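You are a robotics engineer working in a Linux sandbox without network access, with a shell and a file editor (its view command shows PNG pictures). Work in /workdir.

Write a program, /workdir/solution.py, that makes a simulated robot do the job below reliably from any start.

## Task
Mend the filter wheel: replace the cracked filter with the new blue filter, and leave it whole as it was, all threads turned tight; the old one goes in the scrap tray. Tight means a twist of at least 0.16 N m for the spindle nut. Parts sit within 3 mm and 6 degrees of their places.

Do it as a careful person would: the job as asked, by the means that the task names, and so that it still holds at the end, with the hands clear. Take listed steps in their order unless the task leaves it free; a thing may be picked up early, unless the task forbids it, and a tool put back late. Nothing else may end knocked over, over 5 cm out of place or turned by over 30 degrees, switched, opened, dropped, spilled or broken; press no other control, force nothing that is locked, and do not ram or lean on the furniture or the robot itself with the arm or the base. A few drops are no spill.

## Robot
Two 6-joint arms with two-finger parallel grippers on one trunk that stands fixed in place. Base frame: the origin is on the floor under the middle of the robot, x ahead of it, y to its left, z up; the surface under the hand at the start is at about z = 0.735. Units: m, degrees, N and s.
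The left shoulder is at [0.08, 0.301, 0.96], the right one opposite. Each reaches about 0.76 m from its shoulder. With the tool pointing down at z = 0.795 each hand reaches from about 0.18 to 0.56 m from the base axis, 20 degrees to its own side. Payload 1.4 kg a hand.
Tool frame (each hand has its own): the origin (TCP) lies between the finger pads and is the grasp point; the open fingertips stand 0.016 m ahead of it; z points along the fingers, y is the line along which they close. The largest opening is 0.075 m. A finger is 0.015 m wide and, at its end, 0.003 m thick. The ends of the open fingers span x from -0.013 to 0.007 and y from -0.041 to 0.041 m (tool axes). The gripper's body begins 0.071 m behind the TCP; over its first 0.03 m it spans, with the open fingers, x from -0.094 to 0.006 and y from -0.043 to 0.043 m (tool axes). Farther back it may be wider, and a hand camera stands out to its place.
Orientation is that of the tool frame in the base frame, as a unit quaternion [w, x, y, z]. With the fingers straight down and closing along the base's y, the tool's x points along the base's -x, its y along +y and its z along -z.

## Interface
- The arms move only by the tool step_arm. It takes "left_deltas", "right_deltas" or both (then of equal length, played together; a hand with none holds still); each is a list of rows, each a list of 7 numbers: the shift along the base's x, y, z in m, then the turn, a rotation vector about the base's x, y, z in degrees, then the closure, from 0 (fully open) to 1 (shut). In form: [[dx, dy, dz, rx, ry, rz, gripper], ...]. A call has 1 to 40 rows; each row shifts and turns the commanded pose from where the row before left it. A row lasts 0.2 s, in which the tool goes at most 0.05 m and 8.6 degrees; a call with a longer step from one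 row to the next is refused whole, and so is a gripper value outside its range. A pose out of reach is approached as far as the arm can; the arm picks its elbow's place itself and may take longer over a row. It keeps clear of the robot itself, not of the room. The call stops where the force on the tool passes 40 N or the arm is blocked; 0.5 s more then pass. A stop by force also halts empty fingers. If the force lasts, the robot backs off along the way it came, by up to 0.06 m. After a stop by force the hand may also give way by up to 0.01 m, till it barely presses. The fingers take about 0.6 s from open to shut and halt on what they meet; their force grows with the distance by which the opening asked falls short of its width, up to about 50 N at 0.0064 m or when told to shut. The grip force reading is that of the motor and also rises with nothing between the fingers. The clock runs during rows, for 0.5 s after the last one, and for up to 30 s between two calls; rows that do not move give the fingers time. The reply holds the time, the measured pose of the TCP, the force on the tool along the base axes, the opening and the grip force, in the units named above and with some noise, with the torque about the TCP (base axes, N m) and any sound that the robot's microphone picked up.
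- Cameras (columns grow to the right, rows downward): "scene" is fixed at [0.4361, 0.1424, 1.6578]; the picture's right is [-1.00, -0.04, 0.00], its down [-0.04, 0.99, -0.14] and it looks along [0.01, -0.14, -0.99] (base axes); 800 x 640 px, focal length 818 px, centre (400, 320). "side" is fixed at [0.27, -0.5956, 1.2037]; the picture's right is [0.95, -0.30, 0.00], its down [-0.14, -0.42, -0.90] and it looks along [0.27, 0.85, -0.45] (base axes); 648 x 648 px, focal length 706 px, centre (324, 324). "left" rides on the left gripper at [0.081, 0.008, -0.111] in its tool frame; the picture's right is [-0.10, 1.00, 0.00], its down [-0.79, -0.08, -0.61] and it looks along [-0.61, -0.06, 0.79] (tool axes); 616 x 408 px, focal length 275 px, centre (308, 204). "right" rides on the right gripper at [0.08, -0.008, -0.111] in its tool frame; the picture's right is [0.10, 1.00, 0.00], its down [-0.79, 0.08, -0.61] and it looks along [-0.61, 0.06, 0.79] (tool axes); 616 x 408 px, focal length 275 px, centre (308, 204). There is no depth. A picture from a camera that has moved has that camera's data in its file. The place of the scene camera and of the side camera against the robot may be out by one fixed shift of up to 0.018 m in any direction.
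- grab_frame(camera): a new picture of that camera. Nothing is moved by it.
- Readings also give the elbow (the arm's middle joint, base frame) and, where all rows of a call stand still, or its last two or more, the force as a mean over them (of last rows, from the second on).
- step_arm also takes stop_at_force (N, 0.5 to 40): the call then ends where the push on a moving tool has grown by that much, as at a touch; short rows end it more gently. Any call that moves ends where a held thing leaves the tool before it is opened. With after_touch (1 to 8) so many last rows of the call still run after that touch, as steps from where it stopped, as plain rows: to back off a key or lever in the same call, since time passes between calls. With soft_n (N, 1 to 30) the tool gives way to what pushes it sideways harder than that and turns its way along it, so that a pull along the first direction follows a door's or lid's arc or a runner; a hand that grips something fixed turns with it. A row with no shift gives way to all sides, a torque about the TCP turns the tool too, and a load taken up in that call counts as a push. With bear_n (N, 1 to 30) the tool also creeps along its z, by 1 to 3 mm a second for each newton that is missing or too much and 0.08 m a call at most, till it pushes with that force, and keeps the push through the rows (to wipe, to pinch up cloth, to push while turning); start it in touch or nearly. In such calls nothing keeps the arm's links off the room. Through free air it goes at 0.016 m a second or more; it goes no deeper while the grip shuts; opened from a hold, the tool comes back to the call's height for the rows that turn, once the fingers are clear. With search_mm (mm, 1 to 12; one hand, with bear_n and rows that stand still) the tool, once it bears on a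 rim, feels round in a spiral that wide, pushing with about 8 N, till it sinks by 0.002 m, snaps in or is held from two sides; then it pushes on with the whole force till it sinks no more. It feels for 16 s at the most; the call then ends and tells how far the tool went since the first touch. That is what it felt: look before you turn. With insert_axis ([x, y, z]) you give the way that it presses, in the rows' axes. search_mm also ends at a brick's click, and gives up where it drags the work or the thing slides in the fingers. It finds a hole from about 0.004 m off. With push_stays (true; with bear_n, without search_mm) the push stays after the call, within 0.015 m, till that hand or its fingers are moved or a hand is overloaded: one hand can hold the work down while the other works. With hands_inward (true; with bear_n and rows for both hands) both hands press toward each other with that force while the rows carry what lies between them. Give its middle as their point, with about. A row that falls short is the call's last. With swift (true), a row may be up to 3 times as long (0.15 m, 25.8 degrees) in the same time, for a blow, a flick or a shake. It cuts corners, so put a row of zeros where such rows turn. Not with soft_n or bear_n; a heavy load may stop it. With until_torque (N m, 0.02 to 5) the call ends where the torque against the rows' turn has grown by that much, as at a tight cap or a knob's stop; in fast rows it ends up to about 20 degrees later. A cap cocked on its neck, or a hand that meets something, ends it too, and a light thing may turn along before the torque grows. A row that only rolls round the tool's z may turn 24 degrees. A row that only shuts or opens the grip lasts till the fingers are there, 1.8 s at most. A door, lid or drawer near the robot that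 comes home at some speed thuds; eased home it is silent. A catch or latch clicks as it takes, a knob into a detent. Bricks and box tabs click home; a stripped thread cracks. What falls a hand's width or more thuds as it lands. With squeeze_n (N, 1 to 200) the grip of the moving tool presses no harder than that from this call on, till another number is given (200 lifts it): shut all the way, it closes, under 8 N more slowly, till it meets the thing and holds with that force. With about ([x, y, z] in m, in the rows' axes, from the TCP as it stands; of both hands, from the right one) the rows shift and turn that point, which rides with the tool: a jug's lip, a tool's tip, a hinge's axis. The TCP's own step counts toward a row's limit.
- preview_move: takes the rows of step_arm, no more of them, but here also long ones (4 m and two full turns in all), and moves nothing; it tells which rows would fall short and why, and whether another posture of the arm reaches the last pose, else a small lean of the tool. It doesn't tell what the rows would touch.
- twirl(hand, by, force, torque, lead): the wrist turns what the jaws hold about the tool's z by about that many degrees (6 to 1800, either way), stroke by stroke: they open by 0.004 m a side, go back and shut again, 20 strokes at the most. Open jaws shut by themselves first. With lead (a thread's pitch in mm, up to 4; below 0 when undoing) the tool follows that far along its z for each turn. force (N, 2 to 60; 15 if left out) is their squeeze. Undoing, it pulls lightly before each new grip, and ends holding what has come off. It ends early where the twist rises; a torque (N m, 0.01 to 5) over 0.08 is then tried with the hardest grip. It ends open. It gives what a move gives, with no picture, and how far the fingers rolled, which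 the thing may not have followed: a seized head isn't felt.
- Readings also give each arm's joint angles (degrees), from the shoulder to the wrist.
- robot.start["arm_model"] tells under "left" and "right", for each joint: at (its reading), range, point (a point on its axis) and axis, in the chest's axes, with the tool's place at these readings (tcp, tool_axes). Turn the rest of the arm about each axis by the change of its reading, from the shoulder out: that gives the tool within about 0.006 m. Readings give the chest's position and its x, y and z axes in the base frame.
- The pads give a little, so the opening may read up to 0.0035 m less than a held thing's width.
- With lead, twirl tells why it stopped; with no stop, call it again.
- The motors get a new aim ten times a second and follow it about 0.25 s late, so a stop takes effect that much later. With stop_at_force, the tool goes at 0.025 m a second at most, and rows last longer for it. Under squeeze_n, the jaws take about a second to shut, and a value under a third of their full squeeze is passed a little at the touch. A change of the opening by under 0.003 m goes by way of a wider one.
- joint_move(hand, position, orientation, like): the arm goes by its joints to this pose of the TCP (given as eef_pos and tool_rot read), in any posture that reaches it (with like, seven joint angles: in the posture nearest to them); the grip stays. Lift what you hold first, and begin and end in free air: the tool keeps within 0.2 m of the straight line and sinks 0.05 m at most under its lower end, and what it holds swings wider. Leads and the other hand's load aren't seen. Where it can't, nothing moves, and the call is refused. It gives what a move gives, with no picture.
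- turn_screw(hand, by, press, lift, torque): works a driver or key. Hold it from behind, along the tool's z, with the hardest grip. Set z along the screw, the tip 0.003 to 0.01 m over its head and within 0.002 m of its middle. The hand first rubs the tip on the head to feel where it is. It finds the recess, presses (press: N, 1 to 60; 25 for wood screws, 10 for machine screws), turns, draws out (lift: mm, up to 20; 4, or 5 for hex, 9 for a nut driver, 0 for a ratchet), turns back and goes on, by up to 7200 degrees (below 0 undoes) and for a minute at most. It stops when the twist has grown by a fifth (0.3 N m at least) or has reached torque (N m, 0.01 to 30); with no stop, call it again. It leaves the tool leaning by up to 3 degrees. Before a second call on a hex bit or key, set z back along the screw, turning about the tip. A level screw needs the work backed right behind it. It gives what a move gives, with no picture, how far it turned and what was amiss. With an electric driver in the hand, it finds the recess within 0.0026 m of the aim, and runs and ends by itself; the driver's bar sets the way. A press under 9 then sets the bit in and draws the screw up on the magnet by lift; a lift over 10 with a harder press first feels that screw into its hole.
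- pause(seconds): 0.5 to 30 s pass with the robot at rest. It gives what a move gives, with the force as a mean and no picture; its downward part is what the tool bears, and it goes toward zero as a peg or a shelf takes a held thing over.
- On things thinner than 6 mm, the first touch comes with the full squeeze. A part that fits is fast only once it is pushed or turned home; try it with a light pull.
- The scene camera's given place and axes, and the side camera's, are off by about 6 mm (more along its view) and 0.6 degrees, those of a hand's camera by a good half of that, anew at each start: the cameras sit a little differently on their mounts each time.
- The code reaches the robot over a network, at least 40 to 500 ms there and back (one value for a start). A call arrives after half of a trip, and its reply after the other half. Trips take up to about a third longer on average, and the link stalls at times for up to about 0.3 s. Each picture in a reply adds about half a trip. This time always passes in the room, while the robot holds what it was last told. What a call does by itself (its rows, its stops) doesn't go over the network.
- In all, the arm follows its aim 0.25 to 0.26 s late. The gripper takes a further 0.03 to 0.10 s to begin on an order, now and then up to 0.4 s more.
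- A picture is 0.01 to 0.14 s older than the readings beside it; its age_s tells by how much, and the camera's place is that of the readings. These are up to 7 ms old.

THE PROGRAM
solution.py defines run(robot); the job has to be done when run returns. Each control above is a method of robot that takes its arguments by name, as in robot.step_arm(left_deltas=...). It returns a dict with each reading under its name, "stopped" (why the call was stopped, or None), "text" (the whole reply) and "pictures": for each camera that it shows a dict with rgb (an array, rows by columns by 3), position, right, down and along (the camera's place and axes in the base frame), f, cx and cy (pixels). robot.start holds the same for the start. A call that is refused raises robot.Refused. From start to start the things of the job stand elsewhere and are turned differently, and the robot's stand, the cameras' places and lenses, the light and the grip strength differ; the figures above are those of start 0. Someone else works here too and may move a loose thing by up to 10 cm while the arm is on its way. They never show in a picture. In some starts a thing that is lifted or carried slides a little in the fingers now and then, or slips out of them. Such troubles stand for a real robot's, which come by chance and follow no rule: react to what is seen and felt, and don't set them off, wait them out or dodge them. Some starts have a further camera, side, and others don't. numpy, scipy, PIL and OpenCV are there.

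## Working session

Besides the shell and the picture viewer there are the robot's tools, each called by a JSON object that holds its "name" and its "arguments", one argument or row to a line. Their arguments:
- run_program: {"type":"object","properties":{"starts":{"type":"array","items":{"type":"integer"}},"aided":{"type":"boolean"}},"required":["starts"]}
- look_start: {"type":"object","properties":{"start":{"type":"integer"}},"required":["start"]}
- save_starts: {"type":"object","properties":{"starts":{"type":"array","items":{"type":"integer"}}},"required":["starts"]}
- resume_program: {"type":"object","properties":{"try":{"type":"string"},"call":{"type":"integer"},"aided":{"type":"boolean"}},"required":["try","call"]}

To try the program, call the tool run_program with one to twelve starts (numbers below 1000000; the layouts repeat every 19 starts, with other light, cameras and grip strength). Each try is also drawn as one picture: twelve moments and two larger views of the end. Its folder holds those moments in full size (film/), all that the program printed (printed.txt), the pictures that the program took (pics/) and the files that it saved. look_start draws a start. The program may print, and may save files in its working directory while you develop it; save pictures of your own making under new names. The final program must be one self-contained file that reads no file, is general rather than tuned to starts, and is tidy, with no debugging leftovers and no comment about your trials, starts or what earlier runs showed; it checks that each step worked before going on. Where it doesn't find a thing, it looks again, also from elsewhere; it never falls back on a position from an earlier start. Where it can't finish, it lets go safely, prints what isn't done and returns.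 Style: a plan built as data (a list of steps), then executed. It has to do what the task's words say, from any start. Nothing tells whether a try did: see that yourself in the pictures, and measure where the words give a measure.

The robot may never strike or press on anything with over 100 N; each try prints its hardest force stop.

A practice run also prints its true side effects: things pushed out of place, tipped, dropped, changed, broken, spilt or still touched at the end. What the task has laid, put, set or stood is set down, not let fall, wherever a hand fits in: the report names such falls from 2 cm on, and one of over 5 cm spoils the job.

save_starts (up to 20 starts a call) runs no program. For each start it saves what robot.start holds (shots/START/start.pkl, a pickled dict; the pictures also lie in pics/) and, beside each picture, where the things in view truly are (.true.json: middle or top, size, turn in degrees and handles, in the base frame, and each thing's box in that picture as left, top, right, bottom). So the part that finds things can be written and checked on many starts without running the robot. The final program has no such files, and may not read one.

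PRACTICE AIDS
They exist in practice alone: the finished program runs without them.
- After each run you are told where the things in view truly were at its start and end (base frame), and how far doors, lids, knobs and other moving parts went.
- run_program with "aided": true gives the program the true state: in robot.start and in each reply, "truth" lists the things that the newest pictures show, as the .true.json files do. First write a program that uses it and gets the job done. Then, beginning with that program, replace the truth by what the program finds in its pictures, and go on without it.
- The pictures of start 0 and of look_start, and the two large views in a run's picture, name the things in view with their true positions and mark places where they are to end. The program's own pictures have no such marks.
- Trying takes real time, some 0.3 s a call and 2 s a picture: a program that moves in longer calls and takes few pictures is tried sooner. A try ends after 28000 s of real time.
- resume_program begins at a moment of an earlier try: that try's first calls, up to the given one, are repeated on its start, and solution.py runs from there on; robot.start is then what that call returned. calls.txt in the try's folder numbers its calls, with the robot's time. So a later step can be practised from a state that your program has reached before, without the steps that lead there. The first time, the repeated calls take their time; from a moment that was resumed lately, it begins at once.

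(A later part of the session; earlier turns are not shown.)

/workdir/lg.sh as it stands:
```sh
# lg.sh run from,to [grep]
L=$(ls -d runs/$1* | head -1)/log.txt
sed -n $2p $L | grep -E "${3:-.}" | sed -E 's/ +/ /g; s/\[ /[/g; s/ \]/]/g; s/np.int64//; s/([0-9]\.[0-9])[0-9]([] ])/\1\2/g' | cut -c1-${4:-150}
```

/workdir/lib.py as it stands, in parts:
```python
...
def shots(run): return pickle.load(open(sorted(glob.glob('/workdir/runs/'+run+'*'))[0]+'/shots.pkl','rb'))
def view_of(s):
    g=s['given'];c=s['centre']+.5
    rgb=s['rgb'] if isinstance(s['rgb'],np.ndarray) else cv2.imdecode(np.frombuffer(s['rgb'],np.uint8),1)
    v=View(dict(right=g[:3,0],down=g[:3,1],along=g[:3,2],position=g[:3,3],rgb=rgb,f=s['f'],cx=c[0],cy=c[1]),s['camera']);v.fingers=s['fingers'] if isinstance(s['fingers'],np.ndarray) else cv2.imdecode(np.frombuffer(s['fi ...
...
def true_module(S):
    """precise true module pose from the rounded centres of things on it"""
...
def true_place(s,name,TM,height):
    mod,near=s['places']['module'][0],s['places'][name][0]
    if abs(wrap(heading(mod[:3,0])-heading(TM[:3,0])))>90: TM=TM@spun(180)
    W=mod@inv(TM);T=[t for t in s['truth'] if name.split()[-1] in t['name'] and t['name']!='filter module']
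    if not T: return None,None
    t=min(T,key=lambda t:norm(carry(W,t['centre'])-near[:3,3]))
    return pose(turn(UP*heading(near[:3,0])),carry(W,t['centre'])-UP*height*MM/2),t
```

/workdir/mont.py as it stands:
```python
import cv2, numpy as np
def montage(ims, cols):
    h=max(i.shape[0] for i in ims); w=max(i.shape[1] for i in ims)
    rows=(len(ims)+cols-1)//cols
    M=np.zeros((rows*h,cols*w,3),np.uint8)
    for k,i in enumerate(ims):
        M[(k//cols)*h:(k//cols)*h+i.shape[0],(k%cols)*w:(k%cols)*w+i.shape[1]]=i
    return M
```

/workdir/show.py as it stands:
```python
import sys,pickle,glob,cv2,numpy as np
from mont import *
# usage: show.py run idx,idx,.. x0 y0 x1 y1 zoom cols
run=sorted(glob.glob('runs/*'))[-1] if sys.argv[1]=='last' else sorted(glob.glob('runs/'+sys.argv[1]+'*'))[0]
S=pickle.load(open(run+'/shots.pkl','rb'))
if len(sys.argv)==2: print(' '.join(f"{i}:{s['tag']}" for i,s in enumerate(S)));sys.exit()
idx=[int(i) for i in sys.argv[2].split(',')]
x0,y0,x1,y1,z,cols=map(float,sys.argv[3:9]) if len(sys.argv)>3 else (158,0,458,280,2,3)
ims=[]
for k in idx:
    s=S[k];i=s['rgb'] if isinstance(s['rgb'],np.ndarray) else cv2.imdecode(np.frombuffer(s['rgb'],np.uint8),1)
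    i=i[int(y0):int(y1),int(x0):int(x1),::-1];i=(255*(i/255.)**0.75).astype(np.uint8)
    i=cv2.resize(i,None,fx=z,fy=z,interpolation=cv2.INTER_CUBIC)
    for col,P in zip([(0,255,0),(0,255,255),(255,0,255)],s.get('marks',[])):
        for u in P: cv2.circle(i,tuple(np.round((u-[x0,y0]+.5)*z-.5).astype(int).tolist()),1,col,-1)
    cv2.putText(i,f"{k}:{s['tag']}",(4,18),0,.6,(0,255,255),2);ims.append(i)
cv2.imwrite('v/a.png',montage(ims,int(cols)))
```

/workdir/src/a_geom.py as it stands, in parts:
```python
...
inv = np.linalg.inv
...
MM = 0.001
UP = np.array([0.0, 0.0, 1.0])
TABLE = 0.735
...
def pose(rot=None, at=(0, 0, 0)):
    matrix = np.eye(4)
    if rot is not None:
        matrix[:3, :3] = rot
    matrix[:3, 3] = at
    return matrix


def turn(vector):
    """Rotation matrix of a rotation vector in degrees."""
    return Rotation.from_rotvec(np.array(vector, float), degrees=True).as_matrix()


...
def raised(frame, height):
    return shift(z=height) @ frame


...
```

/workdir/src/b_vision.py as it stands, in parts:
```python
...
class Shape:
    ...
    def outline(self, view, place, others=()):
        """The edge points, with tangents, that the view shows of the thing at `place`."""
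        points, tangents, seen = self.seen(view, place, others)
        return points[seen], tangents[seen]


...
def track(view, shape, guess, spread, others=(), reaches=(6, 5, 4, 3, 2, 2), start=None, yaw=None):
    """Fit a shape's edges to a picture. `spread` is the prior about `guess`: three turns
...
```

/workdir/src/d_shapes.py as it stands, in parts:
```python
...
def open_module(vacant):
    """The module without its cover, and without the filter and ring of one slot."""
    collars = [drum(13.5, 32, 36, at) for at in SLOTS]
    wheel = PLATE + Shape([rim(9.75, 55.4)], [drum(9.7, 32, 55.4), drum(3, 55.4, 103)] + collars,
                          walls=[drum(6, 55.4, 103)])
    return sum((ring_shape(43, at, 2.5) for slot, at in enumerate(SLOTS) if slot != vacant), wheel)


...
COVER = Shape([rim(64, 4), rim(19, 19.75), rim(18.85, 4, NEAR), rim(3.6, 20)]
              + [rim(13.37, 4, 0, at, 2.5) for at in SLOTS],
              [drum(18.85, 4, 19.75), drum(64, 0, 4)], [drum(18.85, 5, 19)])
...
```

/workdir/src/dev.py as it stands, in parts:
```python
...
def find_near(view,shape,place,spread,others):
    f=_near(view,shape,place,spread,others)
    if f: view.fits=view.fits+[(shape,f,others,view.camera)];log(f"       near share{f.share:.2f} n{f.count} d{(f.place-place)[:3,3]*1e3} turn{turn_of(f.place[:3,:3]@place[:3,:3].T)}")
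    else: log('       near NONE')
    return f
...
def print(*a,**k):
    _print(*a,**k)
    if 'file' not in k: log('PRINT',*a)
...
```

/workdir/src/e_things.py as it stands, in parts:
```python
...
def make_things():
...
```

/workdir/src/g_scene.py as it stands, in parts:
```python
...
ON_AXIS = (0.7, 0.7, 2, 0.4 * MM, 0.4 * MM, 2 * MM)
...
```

View /workdir/runs/020_start0/film.png

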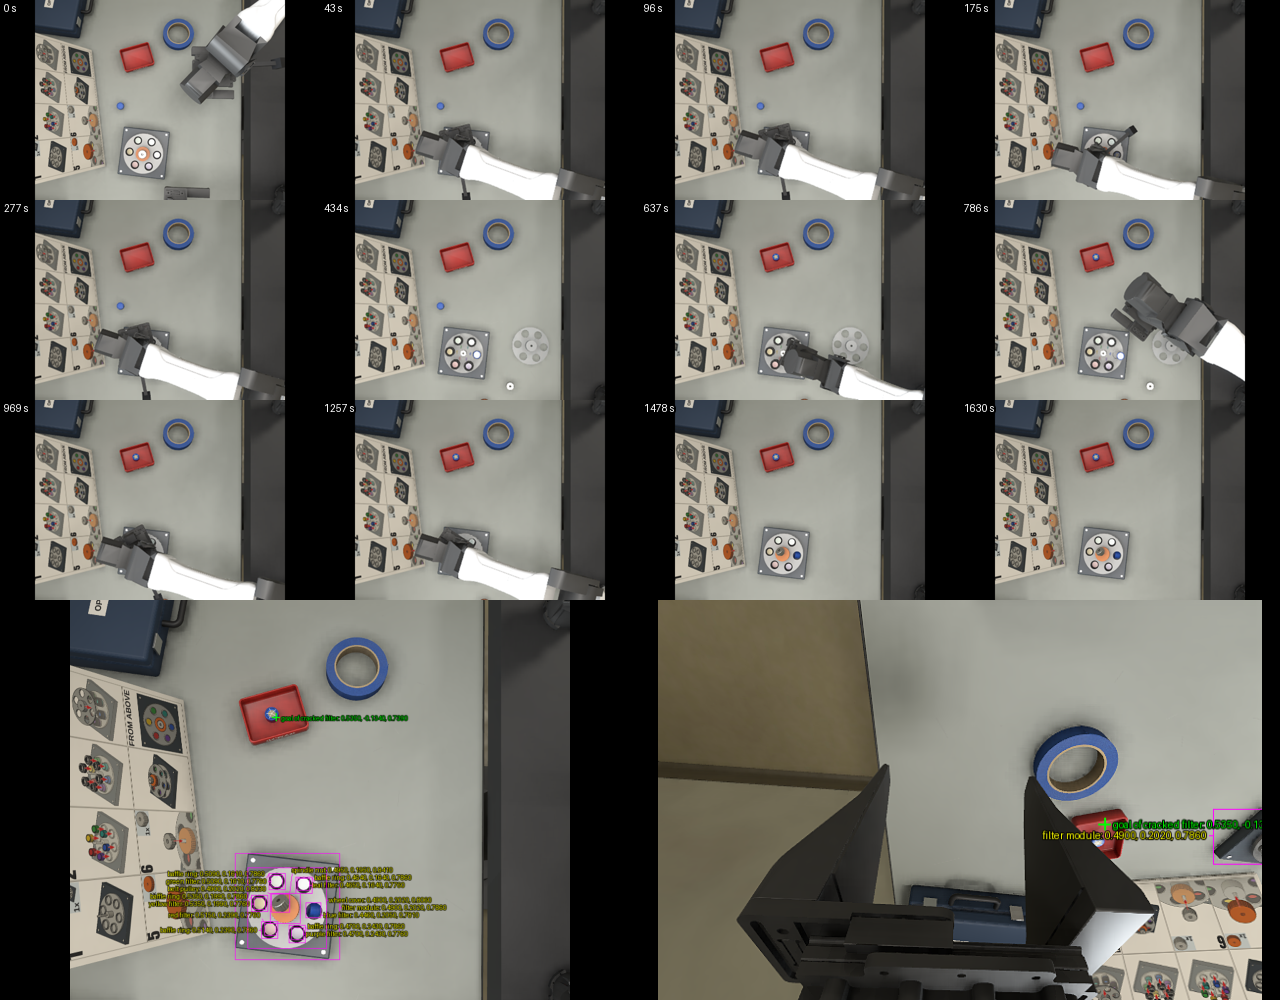

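```bash
cd /workdir && python3 - <<'EOF'
from lib import *
S=shots('020');last=None
for i,s in enumerate(S):
    o=[(t['name'][:4],[round(1e3*x) for x in t['centre']],t['tilt']) for t in s['truth'] if 'blue' in t['name'] or t['name']=='baffle ring' and t['centre'][0]<.48 and .18<t['centre'][1]<.23]
    if o and o!=last: print(i,s['call'],s['tag'],o);last=o
EOF
grep -n "PRINT\|STEP\|STOP" runs/020_start0/log.txt | cut -c1-150; python3 show.py 020 6,9,10,13,14,17 108 0 508 260 1.3 3
```

```text
0 691 l:close_in [('blue', [446, 205, 781], 69), ('baff', [471, 210, 782], 90)]
10 737 l:mind_grip [('blue', [446, 205, 781], 69), ('baff', [470, 211, 782], 90)]
17 803 l:mind_grip [('blue', [446, 205, 781], 70), ('baff', [470, 212, 782], 90)]
93 1086 l:mind_grip [('blue', [446, 205, 781], 70), ('baff', [469, 212, 782], 90)]
97 1121 l:fit [('blue', [446, 205, 781], 71), ('baff', [469, 212, 782], 92)]
136 1252 l:fit [('blue', [446, 205, 781], 71), ('baff', [469, 212, 782], 91)]
1:STEP 9 fit wheel cover call 688 real 0s
184: 816 t978 l sink n9 cmd[ -0.12   0.03 -33.63] got[-0.87 -0.2  -9.88] at[ -1.68   1.36 109.98] y-59 l15 F[-3.4  0.5  1.4] Mz0.00 w37.3 STOP stopped
185:PRINT fit wheel cover: the left arm was stopped: stopped in row 7 (left hand): the force on the tool changed by as much as was asked; the commande
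259: 863 t1030 l sink n10 cmd[ -0.13   0.03 -36.37] got[ -1.15   1.21 -13.38] at[ -0.09   0.76 109.67] y-9 l11 F[-5.3  1.   0.9] Mz0.01 w37.1 STOP sto
260:PRINT fit wheel cover: the left arm was stopped: stopped in row 9 (left hand): the force on the tool changed by as much as was asked; the commande
357: 921 t1090 l sink n9 cmd[ -0.12   0.02 -33.85] got[-0.68 -0.   -9.66] at[ -1.38  -0.28 110.66] y-1 l10 F[-3.8  1.2 -1. ] Mz-0.03 w37.2 STOP stoppe
358:PRINT fit wheel cover: the left arm was stopped: stopped in row 8 (left hand): the force on the tool changed by as much as was asked; the commande
429: 965 t1138 l sink n9 cmd[ -0.12   0.03 -34.14] got[  0.13   0.4  -11.46] at[ -1.34   0.22 109.51] y-50 l10 F[-4.6  0.8 -1.4] Mz0.01 w36.3 STOP sto
430:PRINT fit wheel cover: the left arm was stopped: stopped in row 8 (left hand): the force on the tool changed by as much as was asked; the commande
508:1015 t1191 l sink n9 cmd[ -0.12   0.03 -34.  ] got[ -0.38  -0.   -11.76] at[ -1.83   0.75 109.4 ] y-40 l10 F[-5.4  1.  -0.6] Mz-0.01 w37.2 STOP st
509:PRINT fit wheel cover: the left arm was stopped: stopped in row 8 (left hand): the force on the tool changed by as much as was asked; the commande
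659:STEP 10 fit belt pulley call 1121 real 417s
717:1154 t1335 l sink n4 cmd[ -0.05   0.01 -15.4 ] got[-0.79 -0.2  -2.7 ] at[ -1.08  -0.2  116.02] y0 l9 F[-6.   0.8  0.6] Mz-0.03 w43.0 STOP stopped 
718:PRINT fit belt pulley: the left arm was stopped: stopped in row 4 (left hand): the force on the tool changed by as much as was asked; the commande
807:STEP 11 fit spindle nut call 1213 real 487s
884:PRINT fit spindle nut: the spindle nut is not where it was
929:PRINT fit spindle nut: the spindle nut is nowhere to be seen
972:PRINT fit spindle nut: the spindle nut is nowhere to be seen
1015:PRINT fit spindle nut: the spindle nut is nowhere to be seen
1058:PRINT fit spindle nut: the spindle nut is nowhere to be seen
1101:PRINT fit spindle nut: the spindle nut is nowhere to be seen
1103:PRINT Not done from fit spindle nut
```

View /workdir/v/a.png

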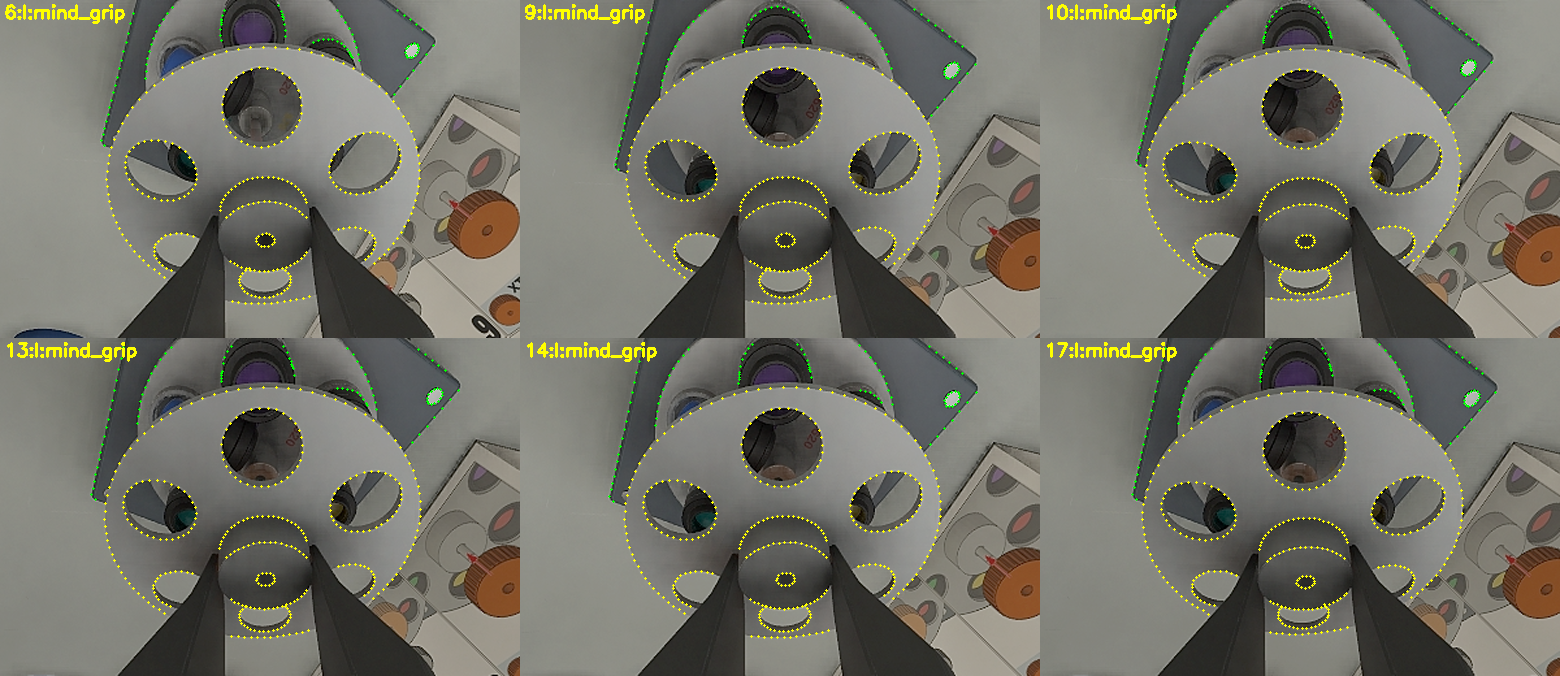

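```bash
cd /workdir && ls runs/020_start0/film runs/019_start0/film; sed -n '617,622p;686,690p' runs/020_start0/calls.txt | cut -c1-150; sed -n '617,622p' runs/019_start0/calls.txt | cut -c1-150; python3 - <<'EOF'
import cv2,glob,numpy as np
f=sorted(glob.glob('/workdir/runs/020_start0/film/*'))
ims=[cv2.imread(x) for x in f if '786' in x or '07' in x.split('/')[-1][:3]]
print([i.shape for i in ims])
i=ims[0];h,w=i.shape[:2];cv2.imwrite('/workdir/v/a.png',cv2.resize(i[int(h*.6):int(h*.92),int(w*.3):int(w*.6)],None,fx=3,fy=3,interpolation=cv2.INTER_CUBIC))
EOF
```

```text
runs/019_start0/film:
00_0s.png
01_31s.png
02_79s.png
03_120s.png
04_167s.png
05_266s.png
06_370s.png
07_579s.png
08_677s.png
09_782s.png
10_965s.png
11_1109s.png

runs/020_start0/film:
00_0s.png
01_43s.png
02_96s.png
03_175s.png
04_277s.png
05_434s.png
06_637s.png
07_786s.png
08_969s.png
09_1257s.png
10_1478s.png
11_1630s.png
617 759.7 s step_arm
618 760.6 s step_arm
619 761.6 s step_arm
620 763.5 s step_arm
621 763.7 s grab_frame
622 765.8 s step_arm
686 846.3 s step_arm
687 848.2 s step_arm
688 848.4 s grab_frame
689 850.9 s step_arm
690 853.4 s step_arm
617 763.9 s step_arm
618 764.8 s step_arm
619 765.6 s step_arm
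620 767.5 s step_arm
621 767.7 s grab_frame
622 770.0 s step_arm
[(400, 640, 3)]
```

View /workdir/v/a.png

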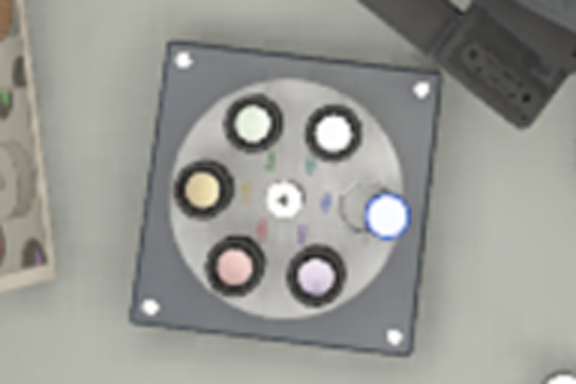

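```bash
cd /workdir && sh lg.sh 020 164,184 "feel|sink|belief|line_up" | cut -c1-120; echo; sh lg.sh 020 690,717 "feel|sink|belief|line_up|near" | cut -c1-120; echo;  sh lg.sh 020 775,806 "feel|sink|belief|line_up|fit|let" | cut -c1-120; echo; sh lg.sh 020 836,884 "feel|sink|belief|line_up|fit|let|jaws" | cut -c1-120
```

```text
 806 t970 l line_up n2 cmd[1.5 0.0 -7.5] got[1.0 -0.2 -6.6] at[-1.8 1.6 133.1] y-59 l15 F[4.5 -1.7 -1.3] Mz0.0 w37.3
 belief-truth wheel cover [0.0 0.0 0.7] tilt0/0.2
 808 t971 l line_up n1 cmd[0.3 -0.0 -4.6] got[1.3 0.0 -3.0] at[-0.3 2.0 129.8] y-59 l15 F[-1. -0.2 -0.9] Mz-0.0 w37.3
 belief-truth wheel cover [0.1 0.6 0.0] tilt0/0.4
 810 t972 l line_up n1 cmd[-0.7 0.3 -1.9] got[-0.5 0.2 -2.2] at[-1.1 1.7 128.0] y-59 l15 F[0.2 0.2 -0.7] Mz0.0 w37.3
 belief-truth wheel cover [-0.2 0. 0.8] tilt0/0.3
 812 t974 l feel n1 cmd[-0.0 0. -1.9] got[-0.1 0.5 -2.1] at[-1.1 2.3 125.9] y-59 l15 F[0.2 -0.2 0.2] Mz-0.0 w37.3
 813 t974 l feel n1 cmd[-0.0 0. -1.9] got[0.3 -0.3 -1.5] at[-0.8 2.0 124.3] y-59 l15 F[-0.2 0.8 -0.6] Mz0.0 w37.3
 814 t975 l feel n1 cmd[-0.0 0. -1.9] got[-0.2 -0.3 -2.5] at[-1.1 1.7 121.8] y-59 l15 F[-1. -0.5 -1.] Mz-0.0 w37.3
 815 t976 l feel n1 cmd[-0.0 0. -1.9] got[0.3 -0.2 -2.0] at[-0.8 1.5 119.8] y-59 l15 F[-0.6 -0.7 -0.1] Mz0.0 w37.3
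 816 t978 l sink n9 cmd[-0.1 0.0 -33.6] got[-0.8 -0.2 -9.8] at[-1.6 1.3 109.9] y-59 l15 F[-3.4 0.5 1.4] Mz0.0 w37.3 STOP

 near share0.7 n200 d[-2. 1.3 0.8] turn[0.5 1.3 -0.2]
 belief-truth belt pulley [-1.0 1.2 -4.3] tilt2/0.3
1142 t1325 l line_up n2 cmd[-0.9 0.7 -7.6] got[-1.4 1.7 -9.2] at[-0.8 1.0 127.6] y-0 l9 F[9. -2.4 0.6] Mz0.0 w43.0
 near share0.7 n204 d[-1.1 -0.2 1.8] turn[0.4 1.0 -0.3]
 belief-truth belt pulley [-1.5 0.6 -4.8] tilt2/0.1
1144 t1326 l line_up n1 cmd[0.4 -1.6 -1.1] got[0.1 -0.8 -1.1] at[-0.7 0.7 125.3] y-0 l9 F[-7.6 0.6 -0.7] Mz0.0 w43.0
 near share0.6 n176 d[-2.3 -0.2 -0.5] turn[0.4 1.4 -0.2]
 belief-truth belt pulley [-0.7 0.6 -4.8] tilt2/0.1
1146 t1328 l line_up n1 cmd[-0.2 -1.5 -1.1] got[0.4 -1.5 -0.2] at[0.3 0.0 126.1] y-0 l9 F[-3.6 0.8 -0.6] Mz-0.0 w43.0
 near share0.6 n188 d[-1.7 -0.1 0.7] turn[0.4 1.3 -0.2]
 belief-truth belt pulley [-1.0 0.6 -5.2] tilt2/0.2
1148 t1329 l line_up n1 cmd[-0.8 -0.6 -0.7] got[-1.4 -0.9 -1.2] at[-0.9 -0.4 124.8] y-0 l8 F[2.9 -1.7 0.7] Mz-0.0 w43.0
 near share0.6 n190 d[-2.0 -0.1 1.0] turn[0.3 1.3 -0.2]
 belief-truth belt pulley [-1.3 0.8 -4.9] tilt2/0.0
1150 t1330 l feel n1 cmd[-0.0 0. -1.7] got[0.7 -0.1 -0.3] at[0.0 -0.3 124.0] y0 l9 F[1.1 0.2 0.8] Mz0.0 w43.0
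1151 t1331 l feel n1 cmd[-0.0 0. -1.7] got[-1.1 0.4 -2.6] at[-1.0 0.1 121.4] y0 l9 F[2.2 -0.2 -0.7] Mz-0.0 w43.0
1152 t1332 l feel n1 cmd[-0.0 0. -1.7] got[0.8 -0.3 -0.4] at[-0.2 -0.2 120.9] y0 l9 F[4.3 -0.7 0.5] Mz-0.0 w43.0
1153 t1333 l feel n1 cmd[-0.0 0. -1.7] got[-0.0 0.2 -2.2] at[-0.2 0. 118.7] y0 l9 F[-3.8 2. 0.1] Mz-0.0 w43.0
1154 t1335 l sink n4 cmd[-0.0 0.0 -15.4] got[-0.7 -0.2 -2.7] at[-1.0 -0.2 116.0] y0 l9 F[-6. 0.8 0.6] Mz-0.0 w43.0 STOP 

 belief-truth belt pulley [-0.4 0.7 -5.2] tilt1/0.4
 fit mind_grip share0.8 n77 d[0.0 -0.0 -0.0] turn[-0.1 -0.0 -0.]
1193 t1377 l line_up n1 cmd[-0.5 0.2 -0.6] got[-0.1 0. -0.3] at[0.4 -0.3 125.1] y-30 l8 F[0.2 -1.1 -0.1] Mz-0.0 w43.4
 belief-truth belt pulley [-0.3 0.5 -5.3] tilt1/0.3
 fit mind_grip share0.8 n77 d[0.0 -0.0 -0.0] turn[-0.0 -0.0 0.]
1195 t1378 l line_up n1 cmd[-0.7 0.3 -0.6] got[-0.5 -0.3 -1.6] at[0.2 -0.8 123.8] y-30 l8 F[6.4 -1.8 0.5] Mz-0.0 w43.4
 belief-truth belt pulley [-1.2 0.7 -5.4] tilt1/0.2
 fit mind_grip share0.8 n76 d[0.0 -0.0 -0.0] turn[-0.0 -0.0 0.]
1197 t1380 l line_up n1 cmd[0.2 -0.7 1.5] got[0.9 -0.0 2.0] at[0.6 0.6 125.3] y-30 l8 F[-4.6 0.5 -1.1] Mz-0.0 w43.4
1198 t1380 l feel n1 cmd[-0.0 0. -1.7] got[0.4 0.5 -1.] at[1.0 1.1 124.4] y-30 l8 F[-0.3 0.4 1.2] Mz0.0 w43.4
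1199 t1381 l feel n1 cmd[-0.0 0. -1.7] got[-0.5 -0.2 -2.0] at[0.4 0.9 122.3] y-30 l8 F[2.6 0.1 0.9] Mz-0.0 w43.4
1200 t1382 l feel n1 cmd[-0.0 0. -1.7] got[-0.4 0.9 -2.6] at[0.0 1.8 119.7] y-30 l7 F[0.3 -0.8 -0.2] Mz0.0 w43.4
1201 t1383 l feel n1 cmd[-0.0 0. -1.7] got[-0.7 -1.0 -0.6] at[-0.6 0.8 119.1] y-30 l7 F[6.8 -1.4 0.] Mz-0.0 w43.4
1202 t1384 l feel n1 cmd[-0.0 0. -1.7] got[0.8 0.8 -1.9] at[0.1 1.6 117.1] y-30 l8 F[0.5 -1.1 1.] Mz0.0 w43.4
1203 t1385 l sink n4 cmd[-0.0 0.0 -14.3] got[-0.4 -1.0 -13.9] at[-0.3 0.6 103.2] y-30 l7 F[-0.7 -0.2 0.9] Mz-0.0 w43.4
1204 t1386 l feel n1 cmd[-0.0 0. -1.9] got[-0.1 0.3 -1.7] at[-0.5 0.9 101.5] y-30 l7 F[1.3 0. 1.] Mz0.0 w43.4
1205 t1387 l feel n1 cmd[-0.0 0. -1.9] got[-0.1 0.4 -2.8] at[-0.7 1.3 98.7] y-30 l7 F[-0.6 0.2 1.] Mz0.0 w43.4
1206 t1388 l feel n1 cmd[-0.0 0. -1.9] got[-0.3 -0.9 -1.5] at[-1.0 0.4 97.2] y-30 l7 F[0. 0.7 1.4] Mz-0.0 w43.4
1207 t1389 l feel n1 cmd[-0.0 0. -1.9] got[0.1 -0. -1.9] at[-0.9 0.4 95.3] y-30 l7 F[0.5 0.2 0.1] Mz0.0 w43.4
1208 t1390 l feel n1 cmd[-0.0 0. -1.9] got[0.2 0.2 -1.1] at[-0.7 0.6 94.1] y-30 l7 F[3.8 -1.2 3.5] Mz-0.0 w43.4
1209 t1390 l feel n1 cmd[-0.0 0. -1.9] got[-0.1 0.1 -0.3] at[-0.9 0.7 93.8] y-30 l7 F[4.6 -1. 6.3] Mz-0.0 w43.4
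1210 t1391 l feel n1 cmd[0.0 -0. 2.5] got[0.0 -0.2 0.5] at[-0.8 0.5 94.3] y-30 l7 F[0. 0.1 3.] Mz-0.0 w43.4
1212 t1394 l let_go n6 cmd[0.1 -0.0 35.] got[-0.1 0.1 34.1] at[-1.0 0.7 127.] y-30 l8 F[1.6 -0.7 -1.7] Mz-0.0 w61.4
1213 look#123 left fit
 fit locate share0.9 n98 d[0.0 0.4 0.0] turn[0.4 1.1 -0.]

 belief-truth spindle nut [-2.2 1.2 -5.6] tilt0/2.1
 fit mind_grip share0.8 n56 d[-0.1 0.0 0.0] turn[0.0 0.0 -0.]
1230 t1414 l line_up n3 cmd[3.6 -3.3 -12.1] got[4.5 -3. -11.6] at[0.2 0.4 136.5] y-10 l10 F[-3.9 0.3 -0.9] Mz0.0 w25.0
 belief-truth spindle nut [-1.3 1.6 -4.8] tilt2/0.1
 fit mind_grip share0.8 n55 d[-0.0 0.0 0.1] turn[0.0 -0.0 0.]
1232 t1415 l line_up n2 cmd[-0.6 -0.6 -7.3] got[-0.7 -0.7 -6.8] at[-0.7 -0.0 129.0] y-10 l10 F[-1.5 -0.3 0.3] Mz0.0 w25.
 belief-truth spindle nut [-1.0 0.8 -4.7] tilt2/0.1
 fit mind_grip share0.9 n62 d[-0.0 -0.0 -0.0] turn[-0.0 0.0 0.]
1234 t1417 l line_up n1 cmd[0.0 0.2 -4.1] got[0.1 -0.2 -4.7] at[-0.4 -0.3 124.0] y-10 l10 F[0.7 0.1 0.2] Mz0.0 w25.0
 belief-truth spindle nut [-1.5 1.1 -5.3] tilt2/0.1
 fit mind_grip share0.9 n59 d[-0.0 0. 0.0] turn[-0.0 0.0 0.]
1236 t1418 l line_up n1 cmd[-0.4 0.8 0.2] got[0.0 0.7 0.1] at[-0.0 -0.0 124.4] y-10 l10 F[0.6 -0.8 -1.6] Mz0.0 w25.0
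 belief-truth spindle nut [-1.1 1.3 -4.8] tilt2/0.1
 fit mind_grip share0.9 n59 d[-0.0 0.0 0.0] turn[-0.0 0.0 0.]
1238 t1420 l line_up n1 cmd[0.2 0.6 0.7] got[-1.1 1.1 -0.2] at[-1.7 0.5 123.3] y-10 l10 F[4.2 -1.4 -1.1] Mz0.0 w25.0
 belief-truth spindle nut [-1.2 0.5 -5.1] tilt2/0.0
 fit mind_grip share0.9 n60 d[-0.0 -0. 0.0] turn[-0.0 0.0 0.]
1240 t1421 l line_up n1 cmd[1.2 0.4 1.1] got[1.8 -0.5 1.8] at[0.2 -0.8 125.1] y-10 l10 F[-2.3 0.4 -0.2] Mz0.0 w25.0
1241 t1422 l feel n1 cmd[-0.0 0. -1.7] got[-0.1 -0.3 -0.5] at[0.1 -1.1 124.6] y-10 l10 F[-0.2 0.2 0.5] Mz0.0 w25.0
1242 t1422 l feel n1 cmd[-0.0 0. -1.7] got[-0.3 0.5 -2.5] at[-0.2 -0.6 122.1] y-10 l10 F[0.7 0.1 -0.3] Mz0.0 w25.0
1243 t1423 l feel n1 cmd[-0.0 0. -1.7] got[0.3 -0.6 -1.1] at[0.0 -1.3 121.0] y-10 l10 F[-1.8 0.6 -0.6] Mz0.0 w25.0
1244 t1424 l feel n1 cmd[-0.0 0. -1.7] got[-0.0 0.3 -1.9] at[-0.0 -0.9 119.1] y-10 l10 F[-0.6 0. 0.2] Mz-0.0 w25.0
1245 t1425 l feel n1 cmd[-0.0 0. -1.7] got[-0.0 0.4 -1.8] at[-0.1 -0.5 117.3] y-10 l10 F[-7.5 1.3 -0.9] Mz0.0 w25.0
1246 t1426 l feel n1 cmd[-0.0 0. -1.9] got[-0.2 0.1 -1.5] at[-0.4 -0.4 115.8] y-10 l10 F[-2.6 -0.5 -1.3] Mz0.0 w25.0
1247 t1427 l feel n1 cmd[-0.0 0. -1.9] got[0. 0.3 -0.3] at[-0.4 -0.1 115.5] y-10 l10 F[2.9 -0.7 3.3] Mz0.0 w25.0
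1248 t1428 l feel n1 cmd[-0.0 0. -1.9] got[-0.2 -0.5 -0.7] at[-0.7 -0.7 114.7] y-10 l10 F[4.4 -1.7 6.6] Mz-0.0 w25.0
1249 t1429 l feel n1 cmd[0.0 -0. 3.1] got[0.2 0.5 0.7] at[-0.4 -0.1 115.5] y-10 l10 F[2.2 -0.7 3.7] Mz0.0 w25.0
1250 t1430 l jaws n1 cmd[0. 0. 0.] got[-0.3 -0.6 0.3] at[-0.7 -0.7 115.8] y-10 l10 F[1. -0.8 0.8] Mz-0.0 w40.0
1251 t1432 l let_go n6 cmd[0.1 -0.0 35.] got[0.9 -0.4 31.6] at[0.2 -1.2 147.4] y-10 l10 F[2.6 0.1 -0.9] Mz-0.0 w40.0
1252 look#136 left fit
 fit locate share0.3 n31 d[0.8 1.5 0.5] turn[-1.2 1.2 0.0]
1253 look#137 left fit
 fit locate share0.3 n29 d[0.9 1.5 0.4] turn[-1.1 1.3 0.0]
PRINT fit spindle nut: the spindle nut is not where it was
```

```bash
cd /workdir && cat > f7.py <<'EOF'
from lib import *
S=shots('020');TM=true_module(S) if 0 else pose(turn(UP*-93.82),(.49,.202,TABLE));T=make_things()
for i in list(range(97,137,2)):
    s=S[i];v=view_of(s);m=s['places']['module'][0];sh=open_module(s['slot'])
    held=[k for k,(p,b,l) in s['places'].items() if b=='left']
    others=[(T[k].shape,p) for k,(p,b,l) in s['places'].items() if b in('left','module') and not l]
    n=len(sh.outline(v,m,others)[0]);f=find_near(v,sh,raised(m,-.004),(.6,.6,.4,3*MM,3*MM,3*MM),others)
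    if not f: print(i,n,'none');continue
    o=f"{i} n{n} {f.share:.2f} sd{np.sqrt(np.diag(f.doubt))*[1,1,1,1e3,1e3,1e3]}"
    C=m@inv(f.place)
    for k in held:
        p,t=true_place(s,k,TM,T[k].height);o+=f" {k} err{(C@s['places'][k][0]-p)[:3,3]*1e3}"
    if not held:
        g=track(v,COVER,s['places']['wheel cover'][0],ON_AXIS,[]);o+=f" cover {g.share:.2f} {(inv(f.place)@g.place)[:3,3]*1e3}"
    print(o)
EOF
python3 f7.py | sed -E 's/ +/ /g'; sh lg.sh 020 600,658 "sink|feel|belief|let_go|locate" | cut -c1-110 | tail -22
```

```text
97 n86 0.88 sd[0.17 0.16 0.06 0.07 0.1 0.09] cover 0.89 [ 0.44 0.64 61.53]
99 n93 0.60 sd[0.23 0.21 0.16 0.33 0.38 0.39] cover 0.27 [-2.71 2.1 55.91]
101 n68 0.71 sd[0.24 0.21 0.21 0.36 0.3 0.33] cover 0.27 [-4.57 -1.3 57.25]
103 n68 0.70 sd[0.25 0.2 0.22 0.34 0.31 0.33] cover 0.23 [-3.31 -2.7 58.09]
105 n92 1.00 sd[0.12 0.12 0.06 0.05 0.09 0.14] belt pulley err[0.53 0.66 0.61]
107 n84 0.97 sd[0.11 0.11 0.06 0.05 0.09 0.13] belt pulley err[0.65 0.15 0.14]
109 n83 0.97 sd[0.11 0.11 0.06 0.05 0.08 0.13] belt pulley err[-0.02 0.34 0.11]
111 n59 0.88 sd[0.23 0.32 0.15 0.36 0.92 1.02] cover 0.00 [-0.22 -7.69 61.91]
113 25 none
115 10 none
117 n87 1.00 sd[0.18 0.21 0.06 0.07 0.09 0.14] belt pulley err[-2.26 2.78 -0.06]
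119 n95 0.98 sd[0.15 0.17 0.06 0.07 0.07 0.12] belt pulley err[-1.23 1.36 -0.75]
121 n90 0.97 sd[0.15 0.17 0.06 0.07 0.08 0.12] belt pulley err[-0.34 1.5 -0.6 ]
123 n101 0.96 sd[0.13 0.16 0.06 0.06 0.07 0.12] cover 0.69 [ 0.74 0.92 61.18]
125 n71 0.64 sd[0.49 0.12 0.14 0.21 0.42 0.69] cover 0.00 [ 1.36 3.55 59.94]
127 27 none
129 21 none
131 n91 0.99 sd[0.12 0.12 0.06 0.05 0.08 0.13] spindle nut err[ 0.33 0.94 -0.07]
133 n95 1.00 sd[0.11 0.11 0.05 0.05 0.07 0.12] spindle nut err[-0.39 0.72 -0.48]
135 n100 0.99 sd[0.1 0.11 0.05 0.04 0.07 0.11] spindle nut err[ 0.13 0.21 -0.19]
1099 t1279 l feel n1 cmd[-0.0 0. -1.8] got[-0.1 0.2 -1.8] at[-0.4 -0.5 88.3] y-28 l14 F[-4.8 0.6 1.8] Mz-0.0 w
1100 t1280 l feel n1 cmd[-0.0 0. -1.8] got[0.1 -0.3 -0.5] at[-0.2 -0.8 87.7] y-29 l14 F[1.6 -0.5 3.8] Mz-0.0 w
1101 t1280 l feel n1 cmd[-0.0 0. -1.8] got[0.0 0.1 -0.8] at[-0.2 -0.7 86.9] y-28 l14 F[-0.4 -0.1 6.] Mz0.0 w37
1102 t1281 l feel n1 cmd[0.0 -0. 2.2] got[-0.1 0.3 0.5] at[-0.3 -0.4 87.4] y-28 l14 F[-2. -0.4 1.4] Mz-0.0 w37
1103 t1282 l sink n1 cmd[-0.0 0. -1.5] got[0. 0.3 -0.2] at[-0.3 -0.1 87.2] y-28 l14 F[0.4 0. 3.3] Mz0.0 w37.3
1104 t1283 l sink n3 cmd[-0.0 -0.0 0.] got[0.2 0.2 -0.3] at[-0.0 0.0 86.9] y-27 l14 F[0. 0.4 4.2] Mz-0.0 w37.3
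1105 t1284 l feel n1 cmd[-0.0 0. -1.9] got[-0.2 -0.5 -0.4] at[-0.3 -0.4 86.4] y-27 l14 F[4.1 -0.5 7.3] Mz-0.0 
1106 t1285 l feel n1 cmd[-0.0 0. -1.9] got[-0.0 0.2 -0.6] at[-0.3 -0.2 85.8] y-27 l14 F[-2. 0.4 9.] Mz-0.0 w37
1107 t1286 l feel n1 cmd[0.0 -0. 2.6] got[0.1 0.2 0.6] at[-0.1 -0.0 86.4] y-27 l14 F[-1.1 -0.2 6.3] Mz-0.0 w37
1108 t1287 l sink n1 cmd[-0.0 0. -1.5] got[0.1 0.2 -0.1] at[-0.0 0.1 86.3] y-27 l14 F[0.4 -0.7 6.9] Mz-0.0 w37
1109 t1289 l sink n6 cmd[0.0 0.0 -0.] got[-0.4 -1.1 0.] at[-0.5 -0.9 86.3] y-30 l14 F[-4.1 1.2 5.8] Mz0.0 w37.
1110 t1290 l feel n1 cmd[-0.0 0. -1.8] got[0.0 0.3 -0.5] at[-0.5 -0.6 85.8] y-30 l14 F[-4.7 0.4 9.1] Mz0.0 w37
1111 t1291 l feel n1 cmd[-0.0 0. -1.8] got[-0.1 0.2 -0.1] at[-0.6 -0.4 85.6] y-30 l14 F[1.1 0.2 12.1] Mz0.0 w3
1112 t1292 l feel n1 cmd[0.0 -0. 2.8] got[-0. -0.3 0.4] at[-0.6 -0.7 86.0] y-30 l14 F[-4.1 1.1 7.5] Mz0.0 w37.
1113 t1292 l sink n1 cmd[-0.0 0. -1.5] got[0.2 0.7 -0.3] at[-0.4 -0.0 85.7] y-30 l14 F[-0.8 0. 10.5] Mz0.0 w37
1114 t1294 l sink n3 cmd[-0.0 -0.0 0.] got[0.1 0.1 -0.1] at[-0.3 0.0 85.6] y-28 l14 F[1.6 -1. 12.2] Mz-0.0 w37
1115 t1295 l feel n1 cmd[-0.0 0. -1.7] got[-0.1 -0.1 -0.5] at[-0.5 -0.0 85.1] y-28 l14 F[2.1 0.1 13.7] Mz-0.0 
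1116 t1296 l feel n1 cmd[-0.0 0. -1.7] got[-0.0 -0.2 -0.6] at[-0.5 -0.2 84.4] y-29 l14 F[0.1 -0.4 15.4] Mz-0.0
1117 t1296 l feel n1 cmd[-0.0 0. -1.7] got[0.0 -0.1 -0.6] at[-0.5 -0.3 83.8] y-28 l14 F[-3.6 1.2 14.2] Mz0.0 w
1118 t1297 l feel n1 cmd[0.0 -0. 3.0] got[0.3 0.5 0.4] at[-0.2 0.1 84.2] y-28 l14 F[-4.4 1.4 10.3] Mz0.0 w36.9
1120 t1301 l let_go n6 cmd[0.1 -0.0 35.0] got[1.0 0.7 24.8] at[0.9 -0.3 110.8] y-28 l14 F[-0.7 -0.1 -1.7] Mz-0
 fit locate share0.8 n157 d[-0.1 0.1 0.3] turn[0.3 0.9 -0.]
```

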